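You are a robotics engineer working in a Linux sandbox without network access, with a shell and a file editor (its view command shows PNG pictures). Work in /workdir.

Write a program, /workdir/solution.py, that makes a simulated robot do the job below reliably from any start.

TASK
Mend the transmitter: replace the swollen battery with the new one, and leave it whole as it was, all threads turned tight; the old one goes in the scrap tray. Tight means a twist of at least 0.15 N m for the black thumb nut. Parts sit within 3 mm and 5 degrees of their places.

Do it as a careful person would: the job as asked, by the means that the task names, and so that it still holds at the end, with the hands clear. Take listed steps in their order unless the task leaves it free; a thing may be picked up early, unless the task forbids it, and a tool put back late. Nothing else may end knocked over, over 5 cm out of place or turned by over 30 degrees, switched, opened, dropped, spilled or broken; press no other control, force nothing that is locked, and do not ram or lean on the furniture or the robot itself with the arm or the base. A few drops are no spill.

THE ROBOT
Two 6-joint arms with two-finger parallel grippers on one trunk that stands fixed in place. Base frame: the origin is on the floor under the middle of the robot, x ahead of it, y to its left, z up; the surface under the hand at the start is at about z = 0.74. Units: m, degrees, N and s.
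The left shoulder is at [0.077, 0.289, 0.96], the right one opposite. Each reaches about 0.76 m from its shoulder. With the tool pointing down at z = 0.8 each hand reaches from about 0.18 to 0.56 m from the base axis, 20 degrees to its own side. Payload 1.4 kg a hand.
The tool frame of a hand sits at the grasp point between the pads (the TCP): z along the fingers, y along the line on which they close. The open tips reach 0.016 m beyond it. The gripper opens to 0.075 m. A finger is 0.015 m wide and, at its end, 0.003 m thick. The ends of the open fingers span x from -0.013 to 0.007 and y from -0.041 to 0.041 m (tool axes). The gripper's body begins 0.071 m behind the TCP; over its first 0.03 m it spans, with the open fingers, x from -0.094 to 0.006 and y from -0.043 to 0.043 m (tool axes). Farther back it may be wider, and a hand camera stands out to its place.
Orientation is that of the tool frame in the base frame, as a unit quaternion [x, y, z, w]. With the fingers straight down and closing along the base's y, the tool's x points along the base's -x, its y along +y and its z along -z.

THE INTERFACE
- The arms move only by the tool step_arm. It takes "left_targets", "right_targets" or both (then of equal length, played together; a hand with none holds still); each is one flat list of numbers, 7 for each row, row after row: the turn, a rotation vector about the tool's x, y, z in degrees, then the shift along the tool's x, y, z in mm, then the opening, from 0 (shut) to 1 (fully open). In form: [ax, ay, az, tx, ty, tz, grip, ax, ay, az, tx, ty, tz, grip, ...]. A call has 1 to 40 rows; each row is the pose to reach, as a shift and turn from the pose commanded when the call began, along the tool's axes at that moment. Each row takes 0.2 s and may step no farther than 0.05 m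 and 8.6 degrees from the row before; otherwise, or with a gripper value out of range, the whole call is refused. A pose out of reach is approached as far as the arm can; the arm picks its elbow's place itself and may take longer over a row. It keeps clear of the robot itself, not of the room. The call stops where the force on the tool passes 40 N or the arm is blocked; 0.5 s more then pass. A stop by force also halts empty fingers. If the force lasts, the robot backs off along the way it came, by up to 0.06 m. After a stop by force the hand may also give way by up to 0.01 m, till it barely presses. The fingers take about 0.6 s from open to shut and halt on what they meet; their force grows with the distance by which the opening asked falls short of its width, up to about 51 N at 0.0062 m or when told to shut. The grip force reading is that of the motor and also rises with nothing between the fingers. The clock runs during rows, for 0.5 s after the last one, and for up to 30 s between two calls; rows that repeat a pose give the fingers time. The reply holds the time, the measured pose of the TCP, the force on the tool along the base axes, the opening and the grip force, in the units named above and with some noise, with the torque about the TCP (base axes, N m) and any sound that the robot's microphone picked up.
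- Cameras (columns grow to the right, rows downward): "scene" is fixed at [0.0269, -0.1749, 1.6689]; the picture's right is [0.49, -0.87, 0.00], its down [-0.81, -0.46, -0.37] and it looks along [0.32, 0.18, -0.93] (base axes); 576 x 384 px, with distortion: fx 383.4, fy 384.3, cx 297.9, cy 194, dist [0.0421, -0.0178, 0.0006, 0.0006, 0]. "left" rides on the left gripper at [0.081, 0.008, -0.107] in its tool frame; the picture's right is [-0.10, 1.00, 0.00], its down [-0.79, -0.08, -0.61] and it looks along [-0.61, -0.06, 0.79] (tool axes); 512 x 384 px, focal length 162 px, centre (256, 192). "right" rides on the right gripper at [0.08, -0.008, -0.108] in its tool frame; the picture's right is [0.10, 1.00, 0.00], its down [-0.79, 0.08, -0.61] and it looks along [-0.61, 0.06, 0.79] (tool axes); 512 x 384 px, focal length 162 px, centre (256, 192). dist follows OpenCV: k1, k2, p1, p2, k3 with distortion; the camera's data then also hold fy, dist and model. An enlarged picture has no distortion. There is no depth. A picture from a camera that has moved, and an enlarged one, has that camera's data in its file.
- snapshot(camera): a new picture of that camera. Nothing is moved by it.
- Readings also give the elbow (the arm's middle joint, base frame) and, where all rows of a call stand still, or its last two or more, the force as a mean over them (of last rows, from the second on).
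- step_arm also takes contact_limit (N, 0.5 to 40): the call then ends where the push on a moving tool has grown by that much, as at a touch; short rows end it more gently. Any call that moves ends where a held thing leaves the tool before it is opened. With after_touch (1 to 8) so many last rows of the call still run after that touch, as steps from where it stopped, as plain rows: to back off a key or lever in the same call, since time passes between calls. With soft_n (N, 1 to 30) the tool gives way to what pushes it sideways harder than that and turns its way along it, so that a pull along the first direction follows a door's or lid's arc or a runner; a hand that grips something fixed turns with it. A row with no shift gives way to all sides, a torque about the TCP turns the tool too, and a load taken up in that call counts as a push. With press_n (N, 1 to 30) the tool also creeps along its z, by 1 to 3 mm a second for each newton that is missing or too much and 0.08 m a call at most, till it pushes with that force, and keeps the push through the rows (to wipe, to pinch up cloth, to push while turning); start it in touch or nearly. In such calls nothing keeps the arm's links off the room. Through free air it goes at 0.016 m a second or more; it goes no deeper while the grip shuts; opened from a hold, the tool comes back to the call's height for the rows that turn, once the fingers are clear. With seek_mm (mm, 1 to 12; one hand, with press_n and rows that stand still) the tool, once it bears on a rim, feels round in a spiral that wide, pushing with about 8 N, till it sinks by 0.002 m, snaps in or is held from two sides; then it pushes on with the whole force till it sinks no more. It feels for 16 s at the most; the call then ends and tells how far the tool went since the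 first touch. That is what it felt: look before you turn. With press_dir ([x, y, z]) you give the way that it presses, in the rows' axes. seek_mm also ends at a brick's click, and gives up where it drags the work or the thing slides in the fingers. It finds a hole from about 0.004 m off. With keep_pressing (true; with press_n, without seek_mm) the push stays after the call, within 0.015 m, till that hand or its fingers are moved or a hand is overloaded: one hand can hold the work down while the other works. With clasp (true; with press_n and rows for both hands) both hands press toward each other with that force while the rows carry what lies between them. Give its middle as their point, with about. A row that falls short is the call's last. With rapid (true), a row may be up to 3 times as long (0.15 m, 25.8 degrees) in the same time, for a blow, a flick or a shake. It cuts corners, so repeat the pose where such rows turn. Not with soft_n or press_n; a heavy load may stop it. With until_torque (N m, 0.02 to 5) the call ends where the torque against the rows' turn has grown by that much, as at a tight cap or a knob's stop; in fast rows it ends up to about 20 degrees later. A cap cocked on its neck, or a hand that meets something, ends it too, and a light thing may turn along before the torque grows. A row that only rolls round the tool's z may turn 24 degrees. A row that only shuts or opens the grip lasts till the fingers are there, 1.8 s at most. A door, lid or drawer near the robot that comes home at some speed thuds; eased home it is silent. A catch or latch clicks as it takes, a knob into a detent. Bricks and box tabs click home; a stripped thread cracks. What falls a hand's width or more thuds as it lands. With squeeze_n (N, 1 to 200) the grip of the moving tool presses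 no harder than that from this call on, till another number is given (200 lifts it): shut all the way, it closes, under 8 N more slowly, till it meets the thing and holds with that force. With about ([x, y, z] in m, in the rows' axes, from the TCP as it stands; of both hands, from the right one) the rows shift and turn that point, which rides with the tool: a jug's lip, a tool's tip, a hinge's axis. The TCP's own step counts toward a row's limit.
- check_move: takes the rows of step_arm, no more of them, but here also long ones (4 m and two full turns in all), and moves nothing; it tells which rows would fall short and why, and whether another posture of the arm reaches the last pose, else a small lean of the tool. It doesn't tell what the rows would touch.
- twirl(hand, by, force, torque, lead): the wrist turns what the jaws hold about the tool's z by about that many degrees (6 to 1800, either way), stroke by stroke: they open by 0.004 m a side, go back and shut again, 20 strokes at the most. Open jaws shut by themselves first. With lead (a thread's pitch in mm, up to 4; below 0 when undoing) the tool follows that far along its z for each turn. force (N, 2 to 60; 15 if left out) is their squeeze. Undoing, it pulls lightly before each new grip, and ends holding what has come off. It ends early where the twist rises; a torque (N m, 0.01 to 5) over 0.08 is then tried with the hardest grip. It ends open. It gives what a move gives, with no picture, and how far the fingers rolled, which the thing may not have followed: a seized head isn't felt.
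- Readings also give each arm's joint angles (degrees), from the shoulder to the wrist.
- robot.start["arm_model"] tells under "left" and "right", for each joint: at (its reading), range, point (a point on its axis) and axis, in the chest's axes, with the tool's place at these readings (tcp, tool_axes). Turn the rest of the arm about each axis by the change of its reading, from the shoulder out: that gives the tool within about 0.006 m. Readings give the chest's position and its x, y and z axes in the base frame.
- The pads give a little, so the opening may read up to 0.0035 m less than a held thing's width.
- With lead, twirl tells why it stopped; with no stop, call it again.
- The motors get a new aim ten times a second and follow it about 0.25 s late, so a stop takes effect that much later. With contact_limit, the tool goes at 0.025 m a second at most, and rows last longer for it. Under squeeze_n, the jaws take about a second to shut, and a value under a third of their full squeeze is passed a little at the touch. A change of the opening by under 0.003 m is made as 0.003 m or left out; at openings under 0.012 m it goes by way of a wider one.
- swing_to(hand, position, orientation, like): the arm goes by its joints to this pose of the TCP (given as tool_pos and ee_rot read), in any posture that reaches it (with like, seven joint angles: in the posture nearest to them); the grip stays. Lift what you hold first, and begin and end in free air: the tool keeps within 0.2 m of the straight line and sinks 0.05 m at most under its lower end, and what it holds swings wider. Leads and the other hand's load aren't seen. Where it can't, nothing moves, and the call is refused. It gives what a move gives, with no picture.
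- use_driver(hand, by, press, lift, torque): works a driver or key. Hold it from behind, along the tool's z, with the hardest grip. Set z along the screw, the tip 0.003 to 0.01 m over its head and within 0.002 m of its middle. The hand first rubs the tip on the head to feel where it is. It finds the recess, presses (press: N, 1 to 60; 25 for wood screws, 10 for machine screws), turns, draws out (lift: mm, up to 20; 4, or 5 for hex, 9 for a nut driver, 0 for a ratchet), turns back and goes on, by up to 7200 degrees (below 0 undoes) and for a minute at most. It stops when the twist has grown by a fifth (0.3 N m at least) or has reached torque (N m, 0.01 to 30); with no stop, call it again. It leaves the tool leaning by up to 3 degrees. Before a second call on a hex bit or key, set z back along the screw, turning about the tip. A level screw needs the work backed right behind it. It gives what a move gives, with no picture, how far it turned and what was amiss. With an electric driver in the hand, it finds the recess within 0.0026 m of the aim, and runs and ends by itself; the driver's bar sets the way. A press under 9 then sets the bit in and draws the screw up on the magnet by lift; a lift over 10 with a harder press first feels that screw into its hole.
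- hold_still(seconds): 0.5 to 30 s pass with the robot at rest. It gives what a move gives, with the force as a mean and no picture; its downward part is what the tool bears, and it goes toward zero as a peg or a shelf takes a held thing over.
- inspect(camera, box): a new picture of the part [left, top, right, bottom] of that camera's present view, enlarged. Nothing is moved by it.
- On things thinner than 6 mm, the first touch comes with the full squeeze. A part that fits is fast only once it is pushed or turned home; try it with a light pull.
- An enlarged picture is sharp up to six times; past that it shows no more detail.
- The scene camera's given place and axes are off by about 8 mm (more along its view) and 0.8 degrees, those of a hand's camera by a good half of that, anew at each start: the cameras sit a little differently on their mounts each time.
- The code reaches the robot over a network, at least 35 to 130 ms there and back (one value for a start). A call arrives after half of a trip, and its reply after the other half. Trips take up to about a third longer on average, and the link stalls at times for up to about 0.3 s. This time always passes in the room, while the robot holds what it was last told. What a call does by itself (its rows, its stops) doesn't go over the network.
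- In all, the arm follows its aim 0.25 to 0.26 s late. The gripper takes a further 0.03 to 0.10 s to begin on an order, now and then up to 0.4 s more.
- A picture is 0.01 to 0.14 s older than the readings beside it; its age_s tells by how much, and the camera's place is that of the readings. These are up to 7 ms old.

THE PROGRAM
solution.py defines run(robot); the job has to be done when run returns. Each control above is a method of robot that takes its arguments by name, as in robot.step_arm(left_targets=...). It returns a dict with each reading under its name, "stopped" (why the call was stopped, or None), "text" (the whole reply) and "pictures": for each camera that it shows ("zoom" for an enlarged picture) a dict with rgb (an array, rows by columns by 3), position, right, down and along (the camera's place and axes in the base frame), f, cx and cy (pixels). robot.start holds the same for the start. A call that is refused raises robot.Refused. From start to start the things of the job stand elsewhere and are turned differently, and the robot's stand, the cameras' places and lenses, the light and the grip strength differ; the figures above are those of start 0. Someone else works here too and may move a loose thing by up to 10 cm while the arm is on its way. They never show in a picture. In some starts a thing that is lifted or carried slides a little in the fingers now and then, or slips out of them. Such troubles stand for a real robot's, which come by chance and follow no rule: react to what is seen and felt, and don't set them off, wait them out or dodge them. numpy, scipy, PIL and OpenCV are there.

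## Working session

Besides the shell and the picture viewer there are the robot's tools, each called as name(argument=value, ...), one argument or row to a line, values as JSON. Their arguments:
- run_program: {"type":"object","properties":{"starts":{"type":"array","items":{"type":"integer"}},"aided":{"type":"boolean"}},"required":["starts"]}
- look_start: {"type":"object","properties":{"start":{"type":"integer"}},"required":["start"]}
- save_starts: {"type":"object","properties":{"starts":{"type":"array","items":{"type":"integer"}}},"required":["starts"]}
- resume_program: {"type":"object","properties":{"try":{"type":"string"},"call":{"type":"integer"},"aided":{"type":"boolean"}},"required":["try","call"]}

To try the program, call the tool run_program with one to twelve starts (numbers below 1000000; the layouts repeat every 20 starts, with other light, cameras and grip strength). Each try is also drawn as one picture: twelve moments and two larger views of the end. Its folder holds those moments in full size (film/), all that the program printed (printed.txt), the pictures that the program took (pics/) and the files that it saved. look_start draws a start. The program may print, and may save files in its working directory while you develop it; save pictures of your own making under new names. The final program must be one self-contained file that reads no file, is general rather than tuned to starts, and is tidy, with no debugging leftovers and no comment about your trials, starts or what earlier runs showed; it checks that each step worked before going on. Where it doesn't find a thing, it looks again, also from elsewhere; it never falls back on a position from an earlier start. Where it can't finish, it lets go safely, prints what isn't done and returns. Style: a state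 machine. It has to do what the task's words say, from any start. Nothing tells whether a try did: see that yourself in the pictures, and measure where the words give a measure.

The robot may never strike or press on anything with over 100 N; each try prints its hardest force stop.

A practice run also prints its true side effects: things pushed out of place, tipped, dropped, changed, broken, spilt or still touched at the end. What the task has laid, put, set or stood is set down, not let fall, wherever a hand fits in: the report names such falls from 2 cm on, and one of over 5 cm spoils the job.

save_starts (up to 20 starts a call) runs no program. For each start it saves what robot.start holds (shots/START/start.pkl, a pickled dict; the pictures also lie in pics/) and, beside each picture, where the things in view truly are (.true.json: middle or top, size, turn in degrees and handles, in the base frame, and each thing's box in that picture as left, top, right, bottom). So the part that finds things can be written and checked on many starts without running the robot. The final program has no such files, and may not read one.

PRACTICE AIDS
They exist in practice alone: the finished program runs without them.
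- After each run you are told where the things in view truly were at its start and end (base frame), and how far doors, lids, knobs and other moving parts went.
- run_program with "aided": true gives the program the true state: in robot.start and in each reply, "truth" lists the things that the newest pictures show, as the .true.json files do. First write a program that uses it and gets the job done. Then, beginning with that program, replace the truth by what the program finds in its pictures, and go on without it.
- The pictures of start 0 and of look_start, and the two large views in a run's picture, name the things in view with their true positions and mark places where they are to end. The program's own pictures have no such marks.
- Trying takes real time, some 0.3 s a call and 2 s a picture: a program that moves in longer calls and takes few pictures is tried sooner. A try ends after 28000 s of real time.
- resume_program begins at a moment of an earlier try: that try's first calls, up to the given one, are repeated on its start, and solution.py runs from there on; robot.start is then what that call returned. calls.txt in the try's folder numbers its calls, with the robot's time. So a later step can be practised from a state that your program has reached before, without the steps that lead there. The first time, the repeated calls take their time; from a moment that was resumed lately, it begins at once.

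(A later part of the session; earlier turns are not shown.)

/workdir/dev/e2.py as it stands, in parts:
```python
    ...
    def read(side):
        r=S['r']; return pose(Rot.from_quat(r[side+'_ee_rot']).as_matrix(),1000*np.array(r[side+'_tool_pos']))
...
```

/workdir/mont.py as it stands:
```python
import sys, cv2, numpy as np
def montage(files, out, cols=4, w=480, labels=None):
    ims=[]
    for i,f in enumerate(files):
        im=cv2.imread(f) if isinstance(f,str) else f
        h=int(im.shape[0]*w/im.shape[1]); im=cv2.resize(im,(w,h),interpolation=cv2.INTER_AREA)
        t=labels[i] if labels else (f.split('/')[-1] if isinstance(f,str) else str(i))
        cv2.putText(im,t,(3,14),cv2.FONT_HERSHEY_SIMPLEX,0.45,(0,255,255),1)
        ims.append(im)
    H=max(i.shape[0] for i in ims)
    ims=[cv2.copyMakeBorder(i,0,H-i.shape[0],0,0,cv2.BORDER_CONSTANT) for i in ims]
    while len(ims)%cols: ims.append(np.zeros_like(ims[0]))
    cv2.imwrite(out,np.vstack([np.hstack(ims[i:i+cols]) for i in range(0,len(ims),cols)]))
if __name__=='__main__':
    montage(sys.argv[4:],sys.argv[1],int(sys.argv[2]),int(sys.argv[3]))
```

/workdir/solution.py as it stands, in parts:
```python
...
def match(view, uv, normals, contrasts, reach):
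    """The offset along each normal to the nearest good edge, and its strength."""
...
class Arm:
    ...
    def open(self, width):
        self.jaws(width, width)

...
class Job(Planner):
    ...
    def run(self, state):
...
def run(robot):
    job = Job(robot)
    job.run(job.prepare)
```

```bash
cd /workdir && cp bak/final_053.py solution.py; grep -h "BREAK\|twists" runs/054_*/printed.txt | cut -c1-330
```

```text
BREAK before 3:-0.05 7:-0.04 11:-0.06 15:-0.07 18:-0.03 22:-0.06 26:-0.06 30:-0.05 34:-0.05 37:-0.05 41:-0.03 45:-0.06 48:-0.07 53:-0.05 56:-0.05 60:-0.07 64:-0.03 68:-0.04 71:-0.04 76:-0.03 79:-0.04 83:-0.05 86:-0.10 90:-0.05 94:-0.03
BREAK before 3:-0.09 7:-0.11 11:-0.04 15:-0.03 19:-0.07 22:-0.04 26:-0.01 30:-0.03 34:-0.07 37:-0.06 42:-0.05 45:-0.05 49:-0.03 53:-0.06 57:-0.08 60:-0.07 64:-0.04 68:-0.02 72:-0.04 75:-0.05 79:-0.07 83:-0.03 87:-0.07 91:-0.01 95:-0.06
 666 twists -25.40 [0.0, 0.0, 0.07, 0.05, 0.06, 0.06, 0.06, 0.07, 0.07, 0.14, 0.19, 0.24, 0.19, 0.26, 0.28] 20.80
 827 twists -36.22 [0.0, 0.0, 0.05, 0.05, 0.01, 0.04, 0.01, 0.04, 0.06, 0.15, 0.18, 0.14, 0.26, 0.22, 0.22, 0.27, 0.34] 20.80
BREAK after 2:-0.10 5:-0.21 10:-0.18 13:-0.20 17:-0.13 21:-0.11 25:-0.10 29:-0.08 33:-0.07 37:-0.08 40:-0.07 44:-0.07 48:-0.09 52:-0.04 56:-0.07 59:-0.06 64:-0.04 67:-0.05 71:-0.09 75:-0.07 79:-0.06 83:-0.03 86:-0.04 90:-0.04 94:-0.02
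BREAK after 1:-0.26 5:-0.30 9:-0.27 13:-0.25 16:-0.27 21:-0.25 25:-0.17 29:-0.23 33:-0.12 37:-0.16 40:-0.10 44:-0.07 48:-0.07 52:-0.06 56:-0.06 60:-0.07 64:-0.06 67:-0.03 72:-0.04 75:-0.05 79:-0.08 83:-0.05 86:-0.02 90:-0.02 94:-0.08
BREAK before 3:-0.06 7:-0.08 11:-0.06 15:-0.05 18:-0.03 22:-0.04 26:-0.03 30:-0.07 33:-0.04 37:-0.03 41:-0.05 45:-0.05 49:-0.05 53:-0.05 56:-0.05 60:-0.04 64:-0.07 68:-0.03 72:-0.02 75:-0.03 79:-0.04 83:-0.01 87:-0.03 91:-0.05 94:-0.05
BREAK before 4:0.01 7:-0.07 11:-0.07 15:-0.06 18:-0.09 22:-0.03 26:-0.03 30:0.00 33:-0.02 38:-0.06 41:-0.03 45:-0.03 48:-0.03 53:-0.06 56:-0.11 60:-0.06 64:-0.05 68:-0.03 72:-0.08 75:-0.06 79:-0.05 83:-0.09 87:-0.07 90:-0.04 94:-0.07
 662 twists 2.50 [0.0, 0.0, 0.06, 0.07, 0.06, 0.03, 0.07, 0.09, 0.25, 0.24, 0.28, 0.3] 21.00
 782 twists 1.56 [0.0, 0.0, 0.06, 0.07, 0.07, 0.05, 0.02, 0.08, 0.12, 0.16, 0.23, 0.28, 0.3] 20.70
BREAK after 2:-0.24 6:-0.30 10:-0.21 14:-0.24 18:-0.22 21:-0.12 25:-0.08 29:-0.16 33:-0.13 37:-0.07 41:-0.13 45:-0.12 49:-0.09 53:-0.08 56:-0.05 60:-0.03 64:-0.07 68:-0.04 71:-0.09 75:-0.01 79:-0.04 83:0.00 87:-0.06 90:-0.03 94:-0.07
BREAK after 2:-0.26 6:-0.25 10:-0.22 14:-0.22 18:-0.21 21:-0.13 25:-0.17 29:-0.08 33:-0.14 37:-0.11 41:-0.06 45:-0.05 48:-0.06 53:-0.02 56:-0.03 60:-0.06 64:-0.05 68:-0.06 71:-0.07 75:-0.04 79:-0.05 83:-0.09 87:-0.04 90:-0.10 94:-0.03
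```

```bash
cd /workdir && cmp solution.py bak/final_053.py && cmp solution.py runs/053_start219/solution.py && echo "solution.py is the file that was run" && python3 - <<'P'
import re,glob,numpy as np
pat=re.compile(r'^\s*(\d+)\s+\. ([lr]) t\d+ \[\S+ \S+ (\S+) y(\S+) t(\S+)\] F .* Mz (\S+) w(\S+) lead \[(.*)\]')
for d in sorted(glob.glob('runs/054_*')+glob.glob('runs/047_*')):
    rows=[];state='';prev=None
    for l in open(d+'/printed.txt'):
        m=re.match(r'\s*\d+ == (\w+)',l)
        if m: state=m.group(1)
        m=pat.match(l)
        if m:
            y,mz,w,lead=float(m[4]),float(m[6]),float(m[7]),float(m[8].split()[-1])
            rows.append((state,w,mz,lead))
    for name,sel in (('empty fingers',lambda s,w: s in('screw','unscrew','tighten') and w>30),('on the nut',lambda s,w: s in('screw','unscrew') and w<25)):
        out=[]
        for sg in (1,-1):
            v=np.array([mz for s,w,mz,lead in rows if sel(s,w) and lead*sg>0.2])
            out.append('%s n=%d mean %+.3f sd %.3f'%('ccw' if sg>0 else 'cw',len(v),v.mean(),v.std()))
        print(d[5:],name,'|',' | '.join(out))
P
```

```text
solution.py is the file that was run
047_start113 empty fingers | ccw n=38 mean -0.014 sd 0.019 | cw n=33 mean +0.018 sd 0.020
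047_start113 on the nut | ccw n=35 mean -0.023 sd 0.027 | cw n=25 mean +0.035 sd 0.021
047_start143 empty fingers | ccw n=16 mean -0.009 sd 0.018 | cw n=32 mean +0.026 sd 0.020
047_start143 on the nut | ccw n=22 mean -0.041 sd 0.031 | cw n=11 mean -0.007 sd 0.023
054_start208 empty fingers | ccw n=54 mean -0.020 sd 0.019 | cw n=43 mean +0.020 sd 0.024
054_start208 on the nut | ccw n=34 mean -0.029 sd 0.032 | cw n=22 mean +0.032 sd 0.022
054_start217 empty fingers | ccw n=43 mean -0.023 sd 0.019 | cw n=49 mean +0.021 sd 0.024
054_start217 on the nut | ccw n=33 mean -0.028 sd 0.033 | cw n=23 mean +0.034 sd 0.029
```

```bash
cd /workdir && sed -n 1,338p solution.py; grep -n -i -E "trace|truth|debug|trial|start [0-9]|open\(['\"]|pickle|import" solution.py
```

```text
"""Swap the battery of the transmitter.

Lengths are in mm, angles in degrees, poses are 4x4 matrices in the base frame. The frame of a
thing has its origin in the middle of its underside; on the transmitter, y points to the antennas.
The hand cameras measure every thing by fitting its edges. The job is the state machine in Job.
"""
import contextlib
import itertools

import cv2
import numpy as np
from scipy.spatial import ConvexHull
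from scipy.spatial.transform import Rotation

TABLE = 740.0


class Trouble(Exception):
    """A step did not work."""


class Missing(Trouble):
    """A thing was looked for everywhere in vain."""


# ---------------------------------------------------------------- geometry

def pose(R=None, p=(0, 0, 0)):
    T = np.eye(4)
    if R is not None:
        T[:3, :3] = R
    T[:3, 3] = p
    return T


def inv(T):
    return pose(T[:3, :3].T, -T[:3, :3].T @ T[:3, 3])


def turn(vector):
    return cv2.Rodrigues(np.radians(np.asarray(vector, float)))[0]


def turn_of(T):
    return Rotation.from_matrix(T[:3, :3]).as_rotvec(degrees=True)


def flat(x, y, z, yaw=0.0):
    """A level pose, or a stack of them where the arguments are arrays."""
    x, y, z, yaw = np.broadcast_arrays(x, y, z, np.radians(yaw))
    T = np.zeros(x.shape + (4, 4)) + np.eye(4)
    T[..., 0, 0] = T[..., 1, 1] = np.cos(yaw)
    T[..., 1, 0], T[..., 0, 1] = np.sin(yaw), -np.sin(yaw)
    T[..., :3, 3] = np.stack([x, y, z], -1)
    return T


def raised(T, height):
    return flat(0, 0, height) @ T


def yaw_of(T):
    return np.degrees(np.arctan2(T[1, 0], T[0, 0]))


def tilt_of(T):
    return np.degrees(np.arccos(np.clip(T[2, 2], -1, 1)))


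def gap(A, B):
    """The distance of two poses along the table."""
    return np.linalg.norm(A[..., :2, 3] - B[..., :2, 3], axis=-1)


def apply(T, points):
    return np.asarray(points, float) @ np.swapaxes(T[..., :3, :3], -1, -2) + (T[:3, 3] if T.ndim == 2 else T[..., None, :3, 3])


def line(start, goal, step):
    """Poses from start to goal, at most step apart."""
    v, d = turn_of(goal @ inv(start)), goal[:3, 3] - start[:3, 3]
    n = int(np.ceil(max(1, np.linalg.norm(v) / 6.5, np.linalg.norm(d) / step)))
    return np.array([pose(turn(v * k) @ start[:3, :3], start[:3, 3] + d * k) for k in np.arange(1, n + 1) / n])


def box(x, y, w, h, r=0.0, n=3):
    """The outline of a rectangle whose corners are rounded with radius r."""
    corners = []
    for k, (sx, sy) in enumerate([(1, 1), (-1, 1), (-1, -1), (1, -1)]):
        a = np.radians(90 * k + np.linspace(0, 90, n + 1 if r else 1))
        corners += list(np.c_[x + sx * (w / 2 - r) + r * np.cos(a), y + sy * (h / 2 - r) + r * np.sin(a)])
    return np.array(corners)


def disc(x, y, r, n=24):
    a = np.arange(n) * 2 * np.pi / n
    return np.c_[x + r * np.cos(a), y + r * np.sin(a)]


def at_height(outline, *heights):
    return np.vstack([np.c_[outline, np.full(len(outline), z)] for z in heights])


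def solid(points):
    """The bounding planes of a convex body."""
    return np.unique(ConvexHull(points).equations.round(4), axis=0)


def hidden(planes, eye, points):
    """Whether the solid lies between the eye and each point."""
    start, slope = points @ planes[:, :3].T + planes[:, 3] + 0.15, (eye - points) @ planes[:, :3].T
    t = -start / np.where(slope == 0, 1e-9, slope)
    return np.where(slope < 0, t, 0.0).max(1).clip(0) < np.where(slope >= 0, t, 1.0).min(1).clip(None, 1)


DOWN = pose(turn([0, 180, 0]))


# ---------------------------------------------------------------- seeing

# Weights of red, green and blue under which the inside of an edge is brighter than its outside.
LIGHT = np.array([1, 1, 1]) / 3
WHITE = np.array([0.7, 0.3, 0.0])
BLUE = np.array([0.0, -1.0, 0.72])
ORANGE = np.array([0.65, -0.7, -0.85])
GREEN = np.array([-0.5, 1.0, -0.5])
LEAF = np.array([-0.6, 0.9, -0.6])
LIME = np.array([0.1, 0.7, -0.8])
RED = np.array([1.0, -1.0, 0.0])
BEIGE = np.array([0.0, 1.0, -0.75])


class View:
    """A picture of a hand camera."""

    def __init__(self, picture):
        self.rgb, self.f = picture['rgb'], picture['f']
        self.centre = np.array([picture['cx'], picture['cy']]) - 0.5
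        axes = np.array([picture['right'], picture['down'], picture['along']]).T
        self.told = pose(Rotation.from_matrix(axes).as_matrix(), 1000 * np.array(picture['position']))
        self.size = np.array(self.rgb.shape[1::-1])
        self.blurs = {}

    def smooth(self, sigma):
        if sigma not in self.blurs:
            self.blurs[sigma] = cv2.GaussianBlur(self.rgb.astype(np.float32), (0, 0), sigma)
        return self.blurs[sigma]

    def project(self, points):
        return points[..., :2] / np.maximum(points[..., 2:], 1.0) * self.f + self.centre

    def shows(self, points, covers=()):
        """Which points lie in the picture and behind none of the covers: pairs of solids and their pose."""
        uv = self.project(points)
        ok = (points[:, 2] > 20) & (uv > 3).all(1) & (uv < self.size - 4).all(1)
        for solids, T in covers:
            back = inv(T)
            for planes in solids:
                ok[ok] = ~hidden(planes, back[:3, 3], apply(back, points[ok]))
        return ok

    def mask(self, colour):
        """The pixels of a named colour, told by the logarithms of their ratios."""
        r, g, b = np.log(self.smooth(0.6) + 4).transpose(2, 0, 1)
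        warm, cold, bright = r - g, b - g, np.maximum(r, np.maximum(g, b))
        top = (warm < -0.13) & (cold > 0.08) & (cold < 0.42)
        bright -= np.median(bright[top]) if top.mean() > 0.05 else 5.1
        return {'table': top & (bright > -1.1),
                'white': (np.abs(warm) < 0.12) & (np.abs(cold) < 0.12) & (bright > -0.35),
                'orange': (warm > 0.3) & (warm < 0.95) & (cold < -0.45),
                'green': (warm < -0.15) & (cold < -0.1),
                'red': (warm > 0.6) & (cold > -0.35),
                'blue': (cold > 0.52) & (cold + warm > 0.1),
                'black': (bright < -1.15) | ((np.abs(warm) < 0.13) & (np.abs(cold) < 0.25) & (bright < -0.4))}[colour]

    def share(self, colour, points):
        """The share of the points that show a colour."""
        return sample(self.mask(colour).astype(np.float32), self.project(points)[None]).mean()

    def blobs(self, colour):
        """The ray to each patch of a colour, and its area at unit distance."""
        _, _, stats, middles = cv2.connectedComponentsWithStats(self.mask(colour).astype(np.uint8))
        return [(np.append((uv - self.centre) / self.f, 1), area / self.f ** 2)
                for uv, area in zip(middles[1:], stats[1:, 4]) if area >= 6]


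def sample(image, uv):
    uv = uv.astype(np.float32)
    return cv2.remap(image, uv[..., 0], uv[..., 1], cv2.INTER_LINEAR, borderMode=cv2.BORDER_REPLICATE)


class Shape:
    """What a thing looks like: edge points, bodies that show a silhouette, and solids that hide."""

    def __init__(self):
        self.points, self.tangents, self.contrasts = np.zeros((3, 0, 3))
        self.bodies, self.solids = [], []

    def edge(self, corners, contrast, step=3.0, closed=True):
        for a, b in zip(corners, np.roll(corners, -1, 0) if closed else corners[1:]):
            length = np.linalg.norm(b - a)
            n = max(1, round(length / step))
            self.points = np.vstack([self.points, a + (b - a) * (np.arange(n)[:, None] + 0.5) / n])
            self.tangents = np.vstack([self.tangents, np.tile((b - a) / length, (n, 1))])
            self.contrasts = np.vstack([self.contrasts, np.tile(contrast, (n, 1))])
        return self

    def loop(self, outline, z, contrast, step=3.0):
        return self.edge(at_height(outline, z), contrast, step)

    def body(self, contrast, step, *pieces):
        """Add a body, given by the corners of its convex pieces."""
        self.bodies.append((contrast, step, pieces))
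        return self

    def block(self, outline, bottom, top):
        self.solids.append(solid(at_height(outline, bottom, top)))
        return self

    def add(self, other, T):
        self.points = np.vstack([self.points, apply(T, other.points)])
        self.tangents = np.vstack([self.tangents, other.tangents @ T[:3, :3].T])
        self.contrasts = np.vstack([self.contrasts, other.contrasts])
        self.bodies += [(contrast, step, [apply(T, piece) for piece in pieces]) for contrast, step, pieces in other.bodies]
        self.solids += [planes @ inv(T) for planes in other.solids]
        return self

    def seen_from(self, eye):
        """The shape with the silhouettes of its bodies turned into edges."""
        seen = Shape().add(self, np.eye(4))
        for contrast, step, pieces in self.bodies:
            ahead = pieces[0].mean(0) - eye
            right = np.cross(ahead, [0.01, 0.02, 1.0])

            def image(points):
                rays = (points - eye) @ np.array([right, np.cross(right, ahead), ahead]).T
                return rays / rays[:, 2:]

            hulls = [ConvexHull(image(piece)[:, :2]) for piece in pieces]
            for piece, hull in zip(pieces, hulls):
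                rim = Shape().edge(piece[hull.vertices], contrast, step)
                outer = np.all([(image(rim.points) @ other.equations.T).max(1) > -1e-6 for other in hulls], 0)
                rim.points, rim.tangents, rim.contrasts = rim.points[outer], rim.tangents[outer], rim.contrasts[outer]
                seen.add(rim, np.eye(4))
        return seen


def edges_in(view, shape, T, covers=()):
    """The visible edge points of a shape at T: their indices, pixels and inward normals."""
    points = apply(T, shape.points)
    i = np.flatnonzero(view.shows(points, [(shape.solids, T), *covers]))
    uv = view.project(points[i])
    along = view.project(points[i] + 0.1 * shape.tangents[i] @ T[:3, :3].T) - uv
    return i, uv, np.c_[along[:, 1], -along[:, 0]] / (np.linalg.norm(along, axis=1)[:, None] + 1e-9)


def match(view, uv, normals, contrasts, reach):
    """The offset along each normal to the nearest good edge, and its strength."""
    step = 0.5 if reach <= 8 else 1.0
    s = np.arange(-reach - 2 * step, reach + 2.01 * step, step)
    colours = sample(view.smooth(0.7 if reach <= 8 else 1.2), uv[:, None] + s[None, :, None] * normals[:, None])
    level = np.einsum('nsc,nc->ns', colours, contrasts)
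    rise = (level[:, 2:] - level[:, :-2]) / (2 * step)
    a, b, c, s = rise[:, :-2], rise[:, 1:-1], rise[:, 2:], s[2:-2]
    merit = np.where((b >= a) & (b > c), np.sqrt(b.clip(0)) * np.exp(-0.5 * (s / (0.7 * reach)) ** 2), 0)
    n, k = np.arange(len(uv)), merit.argmax(1)
    a, b, c = a[n, k], b[n, k], c[n, k]
    offset = s[k] + step * 0.5 * (a - c) / np.minimum(a - 2 * b + c, -1e-6)
    return offset.clip(-reach, reach), np.where(merit[n, k] > 0, b, 0)


def fit(view, shape, start, covers, doubt, reaches):
    """The pose, in the camera's frame, that lays the shape on the picture's edges, and the share that fits.

    doubt tells how far the start may be off in each shift and turn, along the shape's axes."""
    T, firm = start, 1 / np.square(doubt)
    for reach in reaches:
        i, uv, normals = edges_in(view, shape, T, covers)
        if len(i) < 8:
            return T, 0.0
        offset, strength = match(view, uv, normals, shape.contrasts[i], reach)
        found, trust = uv + offset[:, None] * normals, (strength / 4).clip(0, 1) ** 2
        for _ in range(5):
            P = apply(T, shape.points[i])
            error = ((found - view.project(P)) * normals).sum(1)
            slope = np.c_[normals, -(normals * P[:, :2]).sum(1) / P[:, 2]] * view.f / P[:, 2:] @ T[:3, :3]
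            J = np.c_[slope, np.radians(np.cross(shape.points[i], slope))]
            weight = trust * (P[:, 2] / view.f / (1 + (error / (0.25 * reach)) ** 2) / 0.6) ** 2
            back = inv(T) @ start
            d = np.linalg.solve(J.T @ (J * weight[:, None]) + np.diag(firm),
                                J.T @ (weight * error) + firm * np.r_[back[:3, 3], turn_of(back)])
            T = T @ pose(turn(d[3:]), d[:3])
    return T, float(np.mean(trust * (np.abs(error) < np.maximum(1.3, 0.5 * view.f / P[:, 2]))))


def scan(view, shape, T, covers, span, yaws):
    """The likeliest poses of the shape within span of T in its own plane, turned by any of the yaws."""
    middle = shape.seen_from(inv(T)[:3, 3]).points
    scale = view.f / max(apply(T, middle.mean(0))[2], 20)
    step = max(1.0, min(3.0, np.linalg.norm(middle.std(0)) / 8), 1.5 / scale, span / 40)
    sigma = round(max(1.0, 0.6 * step * scale), 1)
    gx, gy = (cv2.Sobel(view.smooth(sigma), -1, *d) * sigma / 8 for d in ((1, 0), (0, 1)))
    s = np.arange(-np.ceil(span / step), np.ceil(span / step) + 1) * step
    shifts = np.array([(x, y, 0) for x in s for y in s if np.hypot(x, y) <= span + step])
    found = []
    for yaw in yaws:
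        S = T @ flat(0, 0, 0, yaw)
        seen = shape.seen_from(inv(S)[:3, 3])
        i, _, normals = edges_in(view, seen, S, covers)
        if len(i) < 8:
            continue
        some = np.linspace(0, len(i) - 1, min(len(i), 160)).astype(int)
        i, normals = i[some], normals[some]
        uv = view.project(apply(S, seen.points[i]) + (shifts @ S[:3, :3].T)[:, None])
        rise = np.einsum('snc,nc->sn', sample(gx, uv) * normals[:, :1] + sample(gy, uv) * normals[:, 1:], seen.contrasts[i])
        rise[((uv < 0) | (uv > view.size)).any(2)] = 0
        score = np.tanh(rise / 12).mean(1)
        found.append((score.max(), S @ pose(None, shifts[score.argmax()])))
    return [S for _, S in sorted(found, key=lambda f: -f[0])[:3]]


def locate(view, shape, guess, covers, doubt, span=0, yaws=(0,)):
    """The best fit of the shape near a guess, and its quality."""
    best = guess, 0.0

    def starts():
        yield from scan(view, shape, guess, covers, span, yaws) if span else [guess]
        yield from scan(view, shape, best[0], covers, 8, (-3, 0, 3))
        for rise in (1.2, -1.2) if span else ():
            farther = 1 + rise * doubt[2] / min(guess[:3, 2] @ guess[:3, 3], -50)
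            yield from scan(view, shape, pose(guess[:3, :3], farther * guess[:3, 3]), covers, span, yaws)[:2]

    for start in starts():
        for reaches in ((14, 10, 7, 5, 3, 3), (7, 5, 3, 3)):
            found = fit(view, shape.seen_from(inv(start)[:3, 3]), start, covers, doubt, reaches)
            if found[1] > 1.05 * best[1]:
                best = found
            if best[1] > 0.8:
7:import contextlib
8:import itertools
10:import cv2
11:import numpy as np
12:from scipy.spatial import ConvexHull
13:from scipy.spatial.transform import Rotation
```

run_program(
  starts=[220,221,222,223,224,225,226,227,228,229],
)

```text
start 220: the program ran to its end; ended at 1127 s after 891 calls; force stops 0; side effects: none; picture: runs/055_start220/film.png
truly, at the start (base frame, m): transmitter housing middle [0.392, 0.073, 0.766], turned -52.0 degrees; screen board middle [0.362, 0.05, 0.774], turned -52.0 degrees; orange key pad middle [0.337, 0.03, 0.776], turned -52.0 degrees; white face plate middle [0.362, 0.05, 0.785], turned -52.0 degrees; new battery middle [0.463, -0.201, 0.749], turned 60.0 degrees; black thumb nut middle [0.293, 0.074, 0.786], turned -52.0 degrees; black thumb nut middle [0.369, -0.024, 0.786], turned -52.0 degrees; blue stick knob middle [0.339, 0.105, 0.79], turned -52.0 degrees; blue stick knob middle [0.411, 0.014, 0.79], turned -52.0 degrees; scrap top [0.285, -0.22, 0.744], turned -90.0 degrees; scrap tray middle [0.285, -0.22, 0.754], turned -90.0 degrees; leaflet middle [0.682, 0.009, 0.873], turned -95.0 degrees
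truly, at the end (base frame, m): transmitter housing middle [0.378, 0.065, 0.766], turned -57.0 degrees; screen board middle [0.347, 0.045, 0.774], turned -57.0 degrees; orange key pad middle [0.32, 0.027, 0.776], turned -57.0 degrees; white face plate middle [0.347, 0.045, 0.785], turned -57.0 degrees; new battery middle [0.347, 0.045, 0.754], turned -57.0 degrees; black thumb nut middle [0.28, 0.075, 0.786], turned 2.0 degrees; black thumb nut middle [0.347, -0.029, 0.786], turned -23.0 degrees; blue stick knob middle [0.329, 0.102, 0.79], turned -87.0 degrees; blue stick knob middle [0.392, 0.005, 0.79], turned -61.0 degrees; swollen battery middle [0.284, -0.223, 0.753], turned -14.0 degrees; scrap top [0.288, -0.221, 0.744], turned -90.0 degrees; scrap tray middle [0.288, -0.221, 0.754], turned -90.0 degrees
lift: the stick knob sticks in the housing
The battery is changed and the transmitter is whole.

start 221: the program ran to its end; ended at 1085 s after 849 calls; force stops 0; side effects: none; picture: runs/055_start221/film.png
truly, at the start (base frame, m): transmitter housing middle [0.367, 0.253, 0.766], turned -129.0 degrees; screen board middle [0.338, 0.276, 0.774], turned -129.0 degrees; orange key pad middle [0.313, 0.296, 0.776], turned -129.0 degrees; white face plate middle [0.338, 0.276, 0.785], turned -129.0 degrees; new battery middle [0.474, -0.048, 0.749], turned 171.0 degrees; black thumb nut middle [0.346, 0.35, 0.786], turned -129.0 degrees; black thumb nut middle [0.268, 0.253, 0.786], turned -129.0 degrees; blue stick knob middle [0.387, 0.311, 0.79], turned -129.0 degrees; blue stick knob middle [0.314, 0.221, 0.79], turned -129.0 degrees; scrap top [0.335, -0.22, 0.744], turned -90.0 degrees; scrap tray middle [0.335, -0.22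, 0.754], turned -90.0 degrees
truly, at the end (base frame, m): transmitter housing middle [0.364, 0.259, 0.766], turned -125.0 degrees; screen board middle [0.333, 0.281, 0.774], turned -125.0 degrees; orange key pad middle [0.307, 0.299, 0.776], turned -125.0 degrees; white face plate middle [0.333, 0.28, 0.785], turned -125.0 degrees; new battery middle [0.333, 0.281, 0.754], turned -125.0 degrees; black thumb nut middle [0.336, 0.355, 0.786], turned -161.0 degrees; black thumb nut middle [0.265, 0.253, 0.786], turned -24.0 degrees; blue stick knob middle [0.38, 0.319, 0.79], turned -35.0 degrees; blue stick knob middle [0.313, 0.224, 0.79], turned -125.0 degrees; swollen battery middle [0.333, -0.221, 0.753], turned 149.0 degrees; scrap top [0.335, -0.22, 0.744], turned -90.0 degrees; scrap tray middle [0.335, -0.22, 0.754], turned -90.0 degrees
set_down: the left arm cannot reach [ 331. -220.  769.]
The battery is changed and the transmitter is whole.

start 222: the program ran to its end; ended at 1136 s after 907 calls; force stops 0; side effects: none; picture: runs/055_start222/film.png
truly, at the start (base frame, m): transmitter housing middle [0.419, 0.285, 0.766], turned -118.0 degrees; screen board middle [0.386, 0.303, 0.774], turned -118.0 degrees; orange key pad middle [0.358, 0.317, 0.776], turned -118.0 degrees; white face plate middle [0.386, 0.303, 0.785], turned -118.0 degrees; new battery middle [0.497, 0.026, 0.749], turned -138.0 degrees; black thumb nut middle [0.38, 0.376, 0.786], turned -118.0 degrees; black thumb nut middle [0.322, 0.266, 0.786], turned -118.0 degrees; blue stick knob middle [0.427, 0.347, 0.79], turned -118.0 degrees; blue stick knob middle [0.374, 0.244, 0.79], turned -118.0 degrees; scrap top [0.464, -0.15, 0.744],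 turned 33.0 degrees; scrap tray middle [0.464, -0.15, 0.754], turned 33.0 degrees
truly, at the end (base frame, m): transmitter housing middle [0.41, 0.294, 0.766], turned -115.0 degrees; screen board middle [0.376, 0.31, 0.774], turned -115.0 degrees; orange key pad middle [0.347, 0.323, 0.776], turned -115.0 degrees; white face plate middle [0.377, 0.31, 0.785], turned -115.0 degrees; new battery middle [0.376, 0.31, 0.754], turned -115.0 degrees; black thumb nut middle [0.366, 0.383, 0.786], turned -99.0 degrees; black thumb nut middle [0.313, 0.271, 0.786], turned -108.0 degrees; blue stick knob middle [0.415, 0.355, 0.79], turned -115.0 degrees; blue stick knob middle [0.366, 0.25, 0.79], turned -110.0 degrees; swollen battery middle [0.463, -0.152, 0.753], turned -166.0 degrees; scrap top [0.465, -0.15, 0.744], turned 33.0 degrees; scrap tray middle [0.465, -0.15, 0.754], turned 33.0 degrees
The battery is changed and the transmitter is whole.

start 223: the program ran to its end; ended at 1221 s after 945 calls; force stops 0; side effects: none; picture: runs/055_start223/film.png
truly, at the start (base frame, m): transmitter housing middle [0.325, 0.171, 0.766], turned -134.0 degrees; screen board middle [0.298, 0.197, 0.774], turned -134.0 degrees; orange key pad middle [0.275, 0.219, 0.776], turned -134.0 degrees; white face plate middle [0.298, 0.197, 0.785], turned -134.0 degrees; new battery middle [0.597, -0.078, 0.749], turned -121.0 degrees; black thumb nut middle [0.313, 0.27, 0.786], turned -134.0 degrees; black thumb nut middle [0.226, 0.181, 0.786], turned -134.0 degrees; blue stick knob middle [0.35, 0.228, 0.79], turned -134.0 degrees; blue stick knob middle [0.269, 0.144, 0.79], turned -134.0 degrees; scrap top [0.285, -0.17, 0.744], turned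 -90.0 degrees; scrap tray middle [0.285, -0.17, 0.754], turned -90.0 degrees; leaflet middle [0.63, 0.213, 0.873], turned -85.0 degrees
truly, at the end (base frame, m): transmitter housing middle [0.323, 0.172, 0.766], turned -135.0 degrees; screen board middle [0.297, 0.199, 0.774], turned -136.0 degrees; orange key pad middle [0.275, 0.222, 0.776], turned -136.0 degrees; white face plate middle [0.297, 0.198, 0.785], turned -136.0 degrees; new battery middle [0.297, 0.199, 0.754], turned -135.0 degrees; black thumb nut middle [0.313, 0.271, 0.786], turned -116.0 degrees; black thumb nut middle [0.225, 0.184, 0.786], turned -88.0 degrees; blue stick knob middle [0.35, 0.228, 0.79], turned -101.0 degrees; blue stick knob middle [0.267, 0.147, 0.79], turned -165.0 degrees; swollen battery middle [0.284, -0.174, 0.753], turned -179.0 degrees; scrap top [0.285, -0.17, 0.744], turned -90.0 degrees; scrap tray middle [0.285, -0.17, 0.754], turned -90.0 degrees; leaflet middle [0.63, 0.213, 0.873], turned -85.0 degrees
The battery is changed and the transmitter is whole.

start 224: the program ran to its end; ended at 1088 s after 896 calls; force stops 0; side effects: none; picture: runs/055_start224/film.png
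truly, at the start (base frame, m): transmitter housing middle [0.498, 0.125, 0.766], turned -130.0 degrees; screen board middle [0.469, 0.149, 0.774], turned -130.0 degrees; orange key pad middle [0.445, 0.17, 0.776], turned -130.0 degrees; white face plate middle [0.469, 0.149, 0.785], turned -130.0 degrees; new battery middle [0.546, -0.11, 0.749], turned -69.0 degrees; black thumb nut middle [0.479, 0.222, 0.786], turned -130.0 degrees; black thumb nut middle [0.398, 0.128, 0.786], turned -130.0 degrees; blue stick knob middle [0.519, 0.183, 0.79], turned -130.0 degrees; blue stick knob middle [0.444, 0.095, 0.79], turned -130.0 degrees; scrap top [0.385, -0.27, 0.744], turned -90.0 degrees; scrap tray middle [0.385, -0.27, 0.754], turned -90.0 degrees
truly, at the end (base frame, m): transmitter housing middle [0.487, 0.133, 0.766], turned -131.0 degrees; screen board middle [0.458, 0.158, 0.774], turned -131.0 degrees; orange key pad middle [0.434, 0.178, 0.776], turned -131.0 degrees; white face plate middle [0.457, 0.158, 0.785], turned -130.0 degrees; new battery middle [0.458, 0.158, 0.754], turned -130.0 degrees; black thumb nut middle [0.468, 0.231, 0.786], turned -118.0 degrees; black thumb nut middle [0.388, 0.137, 0.786], turned -66.0 degrees; blue stick knob middle [0.508, 0.192, 0.79], turned -163.0 degrees; blue stick knob middle [0.433, 0.103, 0.79], turned -130.0 degrees; swollen battery middle [0.383, -0.272, 0.753], turned 166.0 degrees; scrap top [0.385, -0.27, 0.744], turned -90.0 degrees; scrap tray middle [0.385, -0.27, 0.754], turned -90.0 degrees
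The battery is changed and the transmitter is whole.

start 225: the program ran to its end; ended at 1078 s after 864 calls; force stops 0; side effects: none; picture: runs/055_start225/film.png
truly, at the start (base frame, m): transmitter housing middle [0.52, 0.254, 0.766], turned -134.0 degrees; screen board middle [0.493, 0.28, 0.774], turned -134.0 degrees; orange key pad middle [0.47, 0.302, 0.776], turned -134.0 degrees; white face plate middle [0.493, 0.28, 0.785], turned -134.0 degrees; new battery middle [0.552, -0.16, 0.749], turned 168.0 degrees; black thumb nut middle [0.507, 0.352, 0.786], turned -134.0 degrees; black thumb nut middle [0.421, 0.264, 0.786], turned -134.0 degrees; blue stick knob middle [0.545, 0.31, 0.79], turned -134.0 degrees; blue stick knob middle [0.464, 0.227, 0.79], turned -134.0 degrees; scrap top [0.351, -0.043, 0.744], turned 54.0 degrees; scrap tray middle [0.351, -0.043, 0.754], turned 54.0 degrees
truly, at the end (base frame, m): transmitter housing middle [0.509, 0.257, 0.766], turned -131.0 degrees; screen board middle [0.48, 0.281, 0.774], turned -131.0 degrees; orange key pad middle [0.455, 0.302, 0.776], turned -131.0 degrees; white face plate middle [0.48, 0.281, 0.785], turned -130.0 degrees; black thumb nut middle [0.49, 0.354, 0.786], turned -38.0 degrees; black thumb nut middle [0.409, 0.26, 0.786], turned -115.0 degrees; blue stick knob middle [0.53, 0.315, 0.79], turned -129.0 degrees; blue stick knob middle [0.454, 0.227, 0.79], turned -127.0 degrees; swollen battery middle [0.347, -0.047, 0.753], turned 137.0 degrees; scrap top [0.351, -0.043, 0.744], turned 54.0 degrees; scrap tray middle [0.351, -0.043, 0.754], turned 54.0 degrees
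The battery is changed and the transmitter is whole.

start 226: the program ran to its end; ended at 1163 s after 842 calls; force stops 0; side effects: none; picture: runs/055_start226/film.png
truly, at the start (base frame, m): transmitter housing middle [0.531, 0.115, 0.766], turned -121.0 degrees; screen board middle [0.498, 0.134, 0.774], turned -121.0 degrees; orange key pad middle [0.471, 0.15, 0.776], turned -121.0 degrees; white face plate middle [0.498, 0.134, 0.785], turned -121.0 degrees; new battery middle [0.557, -0.089, 0.749], turned -59.0 degrees; black thumb nut middle [0.495, 0.208, 0.786], turned -121.0 degrees; black thumb nut middle [0.432, 0.101, 0.786], turned -121.0 degrees; blue stick knob middle [0.542, 0.176, 0.79], turned -121.0 degrees; blue stick knob middle [0.482, 0.076, 0.79], turned -121.0 degrees; scrap top [0.435, -0.22, 0.744], turned -90.0 degrees; scrap tray middle [0.435, -0.22, 0.754], turned -90.0 degrees
truly, at the end (base frame, m): transmitter housing middle [0.532, 0.112, 0.766], turned -122.0 degrees; screen board middle [0.5, 0.132, 0.774], turned -122.0 degrees; orange key pad middle [0.473, 0.149, 0.776], turned -122.0 degrees; white face plate middle [0.501, 0.132, 0.785], turned -122.0 degrees; new battery middle [0.5, 0.132, 0.754], turned -122.0 degrees; black thumb nut middle [0.499, 0.206, 0.786], turned -91.0 degrees; black thumb nut middle [0.434, 0.1, 0.786], turned -112.0 degrees; blue stick knob middle [0.545, 0.173, 0.79], turned -123.0 degrees; blue stick knob middle [0.484, 0.074, 0.79], turned -94.0 degrees; swollen battery middle [0.432, -0.221, 0.753], turned -121.0 degrees; scrap top [0.435, -0.22, 0.744], turned -90.0 degrees; scrap tray middle [0.435, -0.22, 0.754], turned -90.0 degrees
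The battery is changed and the transmitter is whole.

start 227: the program ran to its end; ended at 1036 s after 826 calls; force stops 0; side effects: none; picture: runs/055_start227/film.png
truly, at the start (base frame, m): transmitter housing middle [0.452, 0.298, 0.766], turned -122.0 degrees; screen board middle [0.42, 0.318, 0.774], turned -122.0 degrees; orange key pad middle [0.393, 0.335, 0.776], turned -122.0 degrees; white face plate middle [0.42, 0.318, 0.785], turned -122.0 degrees; new battery middle [0.443, 0.093, 0.749], turned 94.0 degrees; black thumb nut middle [0.419, 0.392, 0.786], turned -122.0 degrees; black thumb nut middle [0.353, 0.287, 0.786], turned -122.0 degrees; blue stick knob middle [0.464, 0.359, 0.79], turned -122.0 degrees; blue stick knob middle [0.403, 0.261, 0.79], turned -122.0 degrees; scrap top [0.477, -0.092, 0.744], turned 91.0 degrees; scrap tray middle [0.477, -0.092, 0.754], turned 91.0 degrees
truly, at the end (base frame, m): transmitter housing middle [0.445, 0.306, 0.766], turned -118.0 degrees; screen board middle [0.412, 0.324, 0.774], turned -118.0 degrees; orange key pad middle [0.383, 0.338, 0.776], turned -118.0 degrees; white face plate middle [0.413, 0.324, 0.785], turned -118.0 degrees; new battery middle [0.412, 0.324, 0.754], turned -118.0 degrees; black thumb nut middle [0.406, 0.397, 0.786], turned -58.0 degrees; black thumb nut middle [0.348, 0.288, 0.786], turned -60.0 degrees; blue stick knob middle [0.453, 0.368, 0.79], turned -115.0 degrees; blue stick knob middle [0.399, 0.265, 0.79], turned -118.0 degrees; swollen battery middle [0.479, -0.095, 0.753], turned -136.0 degrees; scrap top [0.477, -0.092, 0.744], turned 91.0 degrees; scrap tray middle [0.477, -0.092, 0.754], turned 91.0 degrees
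The battery is changed and the transmitter is whole.

start 228: the program ran to its end; ended at 1094 s after 841 calls; force stops 0; side effects: none; picture: runs/055_start228/film.png
truly, at the start (base frame, m): transmitter housing middle [0.453, 0.177, 0.766], turned -84.0 degrees; screen board middle [0.416, 0.173, 0.774], turned -84.0 degrees; orange key pad middle [0.384, 0.17, 0.776], turned -84.0 degrees; white face plate middle [0.416, 0.173, 0.785], turned -84.0 degrees; new battery middle [0.454, -0.202, 0.749], turned 85.0 degrees; black thumb nut middle [0.37, 0.23, 0.786], turned -84.0 degrees; black thumb nut middle [0.383, 0.107, 0.786], turned -84.0 degrees; blue stick knob middle [0.426, 0.232, 0.79], turned -84.0 degrees; blue stick knob middle [0.438, 0.117, 0.79], turned -84.0 degrees; scrap top [0.37, -0.061, 0.744], turned -73.0 degrees; scrap tray middle [0.37, -0.061, 0.754], turned -73.0 degrees
truly, at the end (base frame, m): transmitter housing middle [0.442, 0.175, 0.766], turned -88.0 degrees; screen board middle [0.404, 0.174, 0.774], turned -88.0 degrees; orange key pad middle [0.372, 0.173, 0.776], turned -88.0 degrees; white face plate middle [0.405, 0.174, 0.785], turned -88.0 degrees; new battery middle [0.404, 0.174, 0.754], turned -88.0 degrees; black thumb nut middle [0.362, 0.234, 0.786], turned -41.0 degrees; black thumb nut middle [0.367, 0.11, 0.786], turned -64.0 degrees; blue stick knob middle [0.418, 0.232, 0.79], turned -84.0 degrees; blue stick knob middle [0.423, 0.116, 0.79], turned -121.0 degrees; swollen battery middle [0.371, -0.062, 0.753], turned -48.0 degrees; scrap top [0.37, -0.061, 0.744], turned -73.0 degrees; scrap tray middle [0.37, -0.061, 0.754], turned -73.0 degrees
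The battery is changed and the transmitter is whole.

start 229: the program ran to its end; ended at 1199 s after 882 calls; force stops 0; side effects: none; picture: runs/055_start229/film.png
truly, at the start (base frame, m): transmitter housing middle [0.492, 0.048, 0.766], turned -99.0 degrees; screen board middle [0.455, 0.054, 0.774], turned -99.0 degrees; orange key pad middle [0.424, 0.059, 0.776], turned -99.0 degrees; white face plate middle [0.455, 0.054, 0.785], turned -99.0 degrees; new battery middle [0.323, 0.229, 0.749], turned 2.0 degrees; black thumb nut middle [0.425, 0.121, 0.786], turned -99.0 degrees; black thumb nut middle [0.406, -0.002, 0.786], turned -99.0 degrees; blue stick knob middle [0.48, 0.109, 0.79], turned -99.0 degrees; blue stick knob middle [0.462, -0.006, 0.79], turned -99.0 degrees; scrap top [0.335, -0.17, 0.744], turned -90.0 degrees; scrap tray middle [0.335, -0.17, 0.754], turned -90.0 degrees
truly, at the end (base frame, m): transmitter housing middle [0.492, 0.047, 0.766], turned -100.0 degrees; screen board middle [0.455, 0.054, 0.774], turned -100.0 degrees; orange key pad middle [0.424, 0.06, 0.776], turned -100.0 degrees; white face plate middle [0.456, 0.054, 0.785], turned -99.0 degrees; black thumb nut middle [0.427, 0.122, 0.786], turned -77.0 degrees; black thumb nut middle [0.405, 0.0, 0.786], turned -17.0 degrees; blue stick knob middle [0.481, 0.108, 0.79], turned -100.0 degrees; blue stick knob middle [0.461, -0.006, 0.79], turned 51.0 degrees; swollen battery middle [0.33, -0.174, 0.753], turned -152.0 degrees; scrap top [0.335, -0.17, 0.744], turned -90.0 degrees; scrap tray middle [0.335, -0.17, 0.754], turned -90.0 degrees
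The battery is changed and the transmitter is whole.
```

```bash
cd /workdir && python3 - <<'P'
s=open('t/judge.py').read()
a=s.index('E={'); b=s.index('seats=')
E='''E={
220:[(378,65,-57),(347,45,-57),(320,27,-57),(347,45,-57),(347,45,-57),(280,75),(347,-29),(329,102),(392,5),(284,-223),(288,-221),(392,73,-52)],
221:[(364,259,-125),(333,281,-125),(307,299,-125),(333,280,-125),(333,281,-125),(336,355),(265,253),(380,319),(313,224),(333,-221),(335,-220),(367,253,-129)],
222:[(410,294,-115),(376,310,-115),(347,323,-115),(377,310,-115),(376,310,-115),(366,383),(313,271),(415,355),(366,250),(463,-152),(465,-150),(419,285,-118)],
223:[(323,172,-135),(297,199,-136),(275,222,-136),(297,198,-136),(297,199,-135),(313,271),(225,184),(350,228),(267,147),(284,-174),(285,-170),(325,171,-134)],
224:[(487,133,-131),(458,158,-131),(434,178,-131),(457,158,-130),(458,158,-130),(468,231),(388,137),(508,192),(433,103),(383,-272),(385,-270),(498,125,-130)],
225:[(509,257,-131),(480,281,-131),(455,302,-131),(480,281,-130),None,(490,354),(409,260),(530,315),(454,227),(347,-47),(351,-43),(520,254,-134)],
226:[(532,112,-122),(500,132,-122),(473,149,-122),(501,132,-122),(500,132,-122),(499,206),(434,100),(545,173),(484,74),(432,-221),(435,-220),(531,115,-121)],
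227:[(445,306,-118),(412,324,-118),(383,338,-118),(413,324,-118),(412,324,-118),(406,397),(348,288),(453,368),(399,265),(479,-95),(477,-92),(452,298,-122)],
228:[(442,175,-88),(404,174,-88),(372,173,-88),(405,174,-88),(404,174,-88),(362,234),(367,110),(418,232),(423,116),(371,-62),(370,-61),(453,177,-84)],
229:[(492,47,-100),(455,54,-100),(424,60,-100),(456,54,-99),None,(427,122),(405,0),(481,108),(461,-6),(330,-174),(335,-170),(492,48,-99)]}
'''
exec(s[:a]+E+s[b:])
import glob,cv2,numpy as np,subprocess
out=[]
for d in ('053_start215','055_start225','055_start229'):
    fs=sorted(glob.glob(f'runs/{d}/pics/*_zoom.png'))
    def lime(f):
        im=cv2.imread(f).astype(float)+4; b,g,r=im.transpose(2,0,1)
        return ((g>1.25*r)&(g>1.9*b)).mean()
    k=max(i for i,f in enumerate(fs) if lime(f)>0.05)
    out+=fs[k-1:k+4]
subprocess.run(['python3','mont.py','m.png','5','300']+out)
P
for d in runs/053_* runs/055_*; do echo "$d stops=$(grep -c swing_to $d/calls.txt) $(grep -v 'is whole' $d/printed.txt | tr '\n' '|')"; done; cmp solution.py runs/055_start229/solution.py && echo same
```

```text
220 worst part 0.8 mm 0 deg | old from tray middle 4 | housing moved 16 mm 5 deg
221 worst part 0.8 mm 0 deg | old from tray middle 2 | housing moved 7 mm 4 deg
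222 worst part 1.0 mm 0 deg | old from tray middle 3 | housing moved 13 mm 3 deg
223 worst part 1.4 mm 1 deg | old from tray middle 4 | housing moved 2 mm 1 deg
224 worst part 1.7 mm 1 deg | old from tray middle 3 | housing moved 14 mm 1 deg
225 worst part 1.7 mm 1 deg | old from tray middle 6 | housing moved 11 mm 3 deg
226 worst part 1.0 mm 0 deg | old from tray middle 3 | housing moved 3 mm 1 deg
227 worst part 1.2 mm 0 deg | old from tray middle 4 | housing moved 11 mm 4 deg
228 worst part 0.7 mm 0 deg | old from tray middle 1 | housing moved 11 mm 4 deg
229 worst part 1.1 mm 1 deg | old from tray middle 6 | housing moved 1 mm 1 deg
runs/053_start210 stops=0 
runs/053_start211 stops=0 
runs/053_start212 stops=0 
runs/053_start213 stops=1 carry: the new battery has left the fingers|
runs/053_start214 stops=0 
runs/053_start215 stops=0 
runs/053_start216 stops=0 
runs/053_start217 stops=0 
runs/053_start218 stops=0 
runs/053_start219 stops=0 
runs/055_start220 stops=0 lift: the stick knob sticks in the housing|
runs/055_start221 stops=0 set_down: the left arm cannot reach [ 331. -220.  769.]|
runs/055_start222 stops=0 
runs/055_start223 stops=0 
runs/055_start224 stops=0 
runs/055_start225 stops=0 
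runs/055_start226 stops=0 
runs/055_start227 stops=0 
runs/055_start228 stops=0 
runs/055_start229 stops=0 
same
Traceback (most recent call last):
  File "<stdin>", line 23, in <module>
ValueError: max() iterable argument is empty
```

View /workdir/m.png

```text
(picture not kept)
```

```bash
cd /workdir && rm m.png && python3 - <<'P'
import glob,cv2,numpy as np,subprocess
out=[]
for d in ('053_start215','055_start225','055_start229'):
    fs=sorted(glob.glob(f'runs/{d}/pics/*_zoom.png'))
    def share(f):
        b,g,r=(cv2.imread(f).astype(float)+4).transpose(2,0,1)
        return ((g>1.12*r)&(g>1.15*b)).mean(), ((r>1.9*g)&(b>0.7*g)).mean(), ((r>1.4*g)&(b<0.62*g)).mean()
    S=np.array([share(f) for f in fs])
    k=max(i for i,(g,red,o) in enumerate(S) if g>0.08 and red>0.01 and o<0.01)
    print(d,len(fs),k,fs[k])
    out+=[fs[k+j] for j in (-1,0,1,2,4,6)]
subprocess.run(['python3','mont.py','m.png','6','265']+out)
P
```

```text
053_start215 251 98 runs/053_start215/pics/411_zoom.png
055_start225 251 108 runs/055_start225/pics/431_zoom.png
055_start229 269 105 runs/055_start229/pics/417_zoom.png
```

View /workdir/m.png

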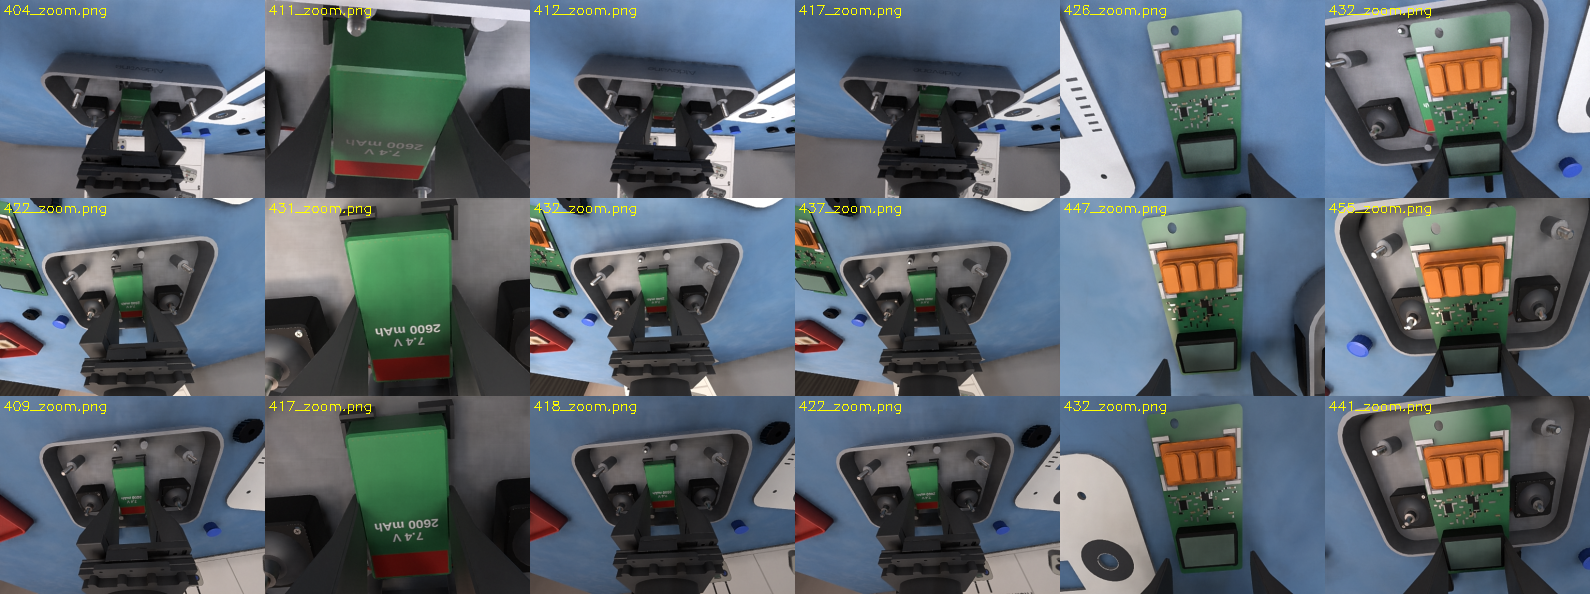

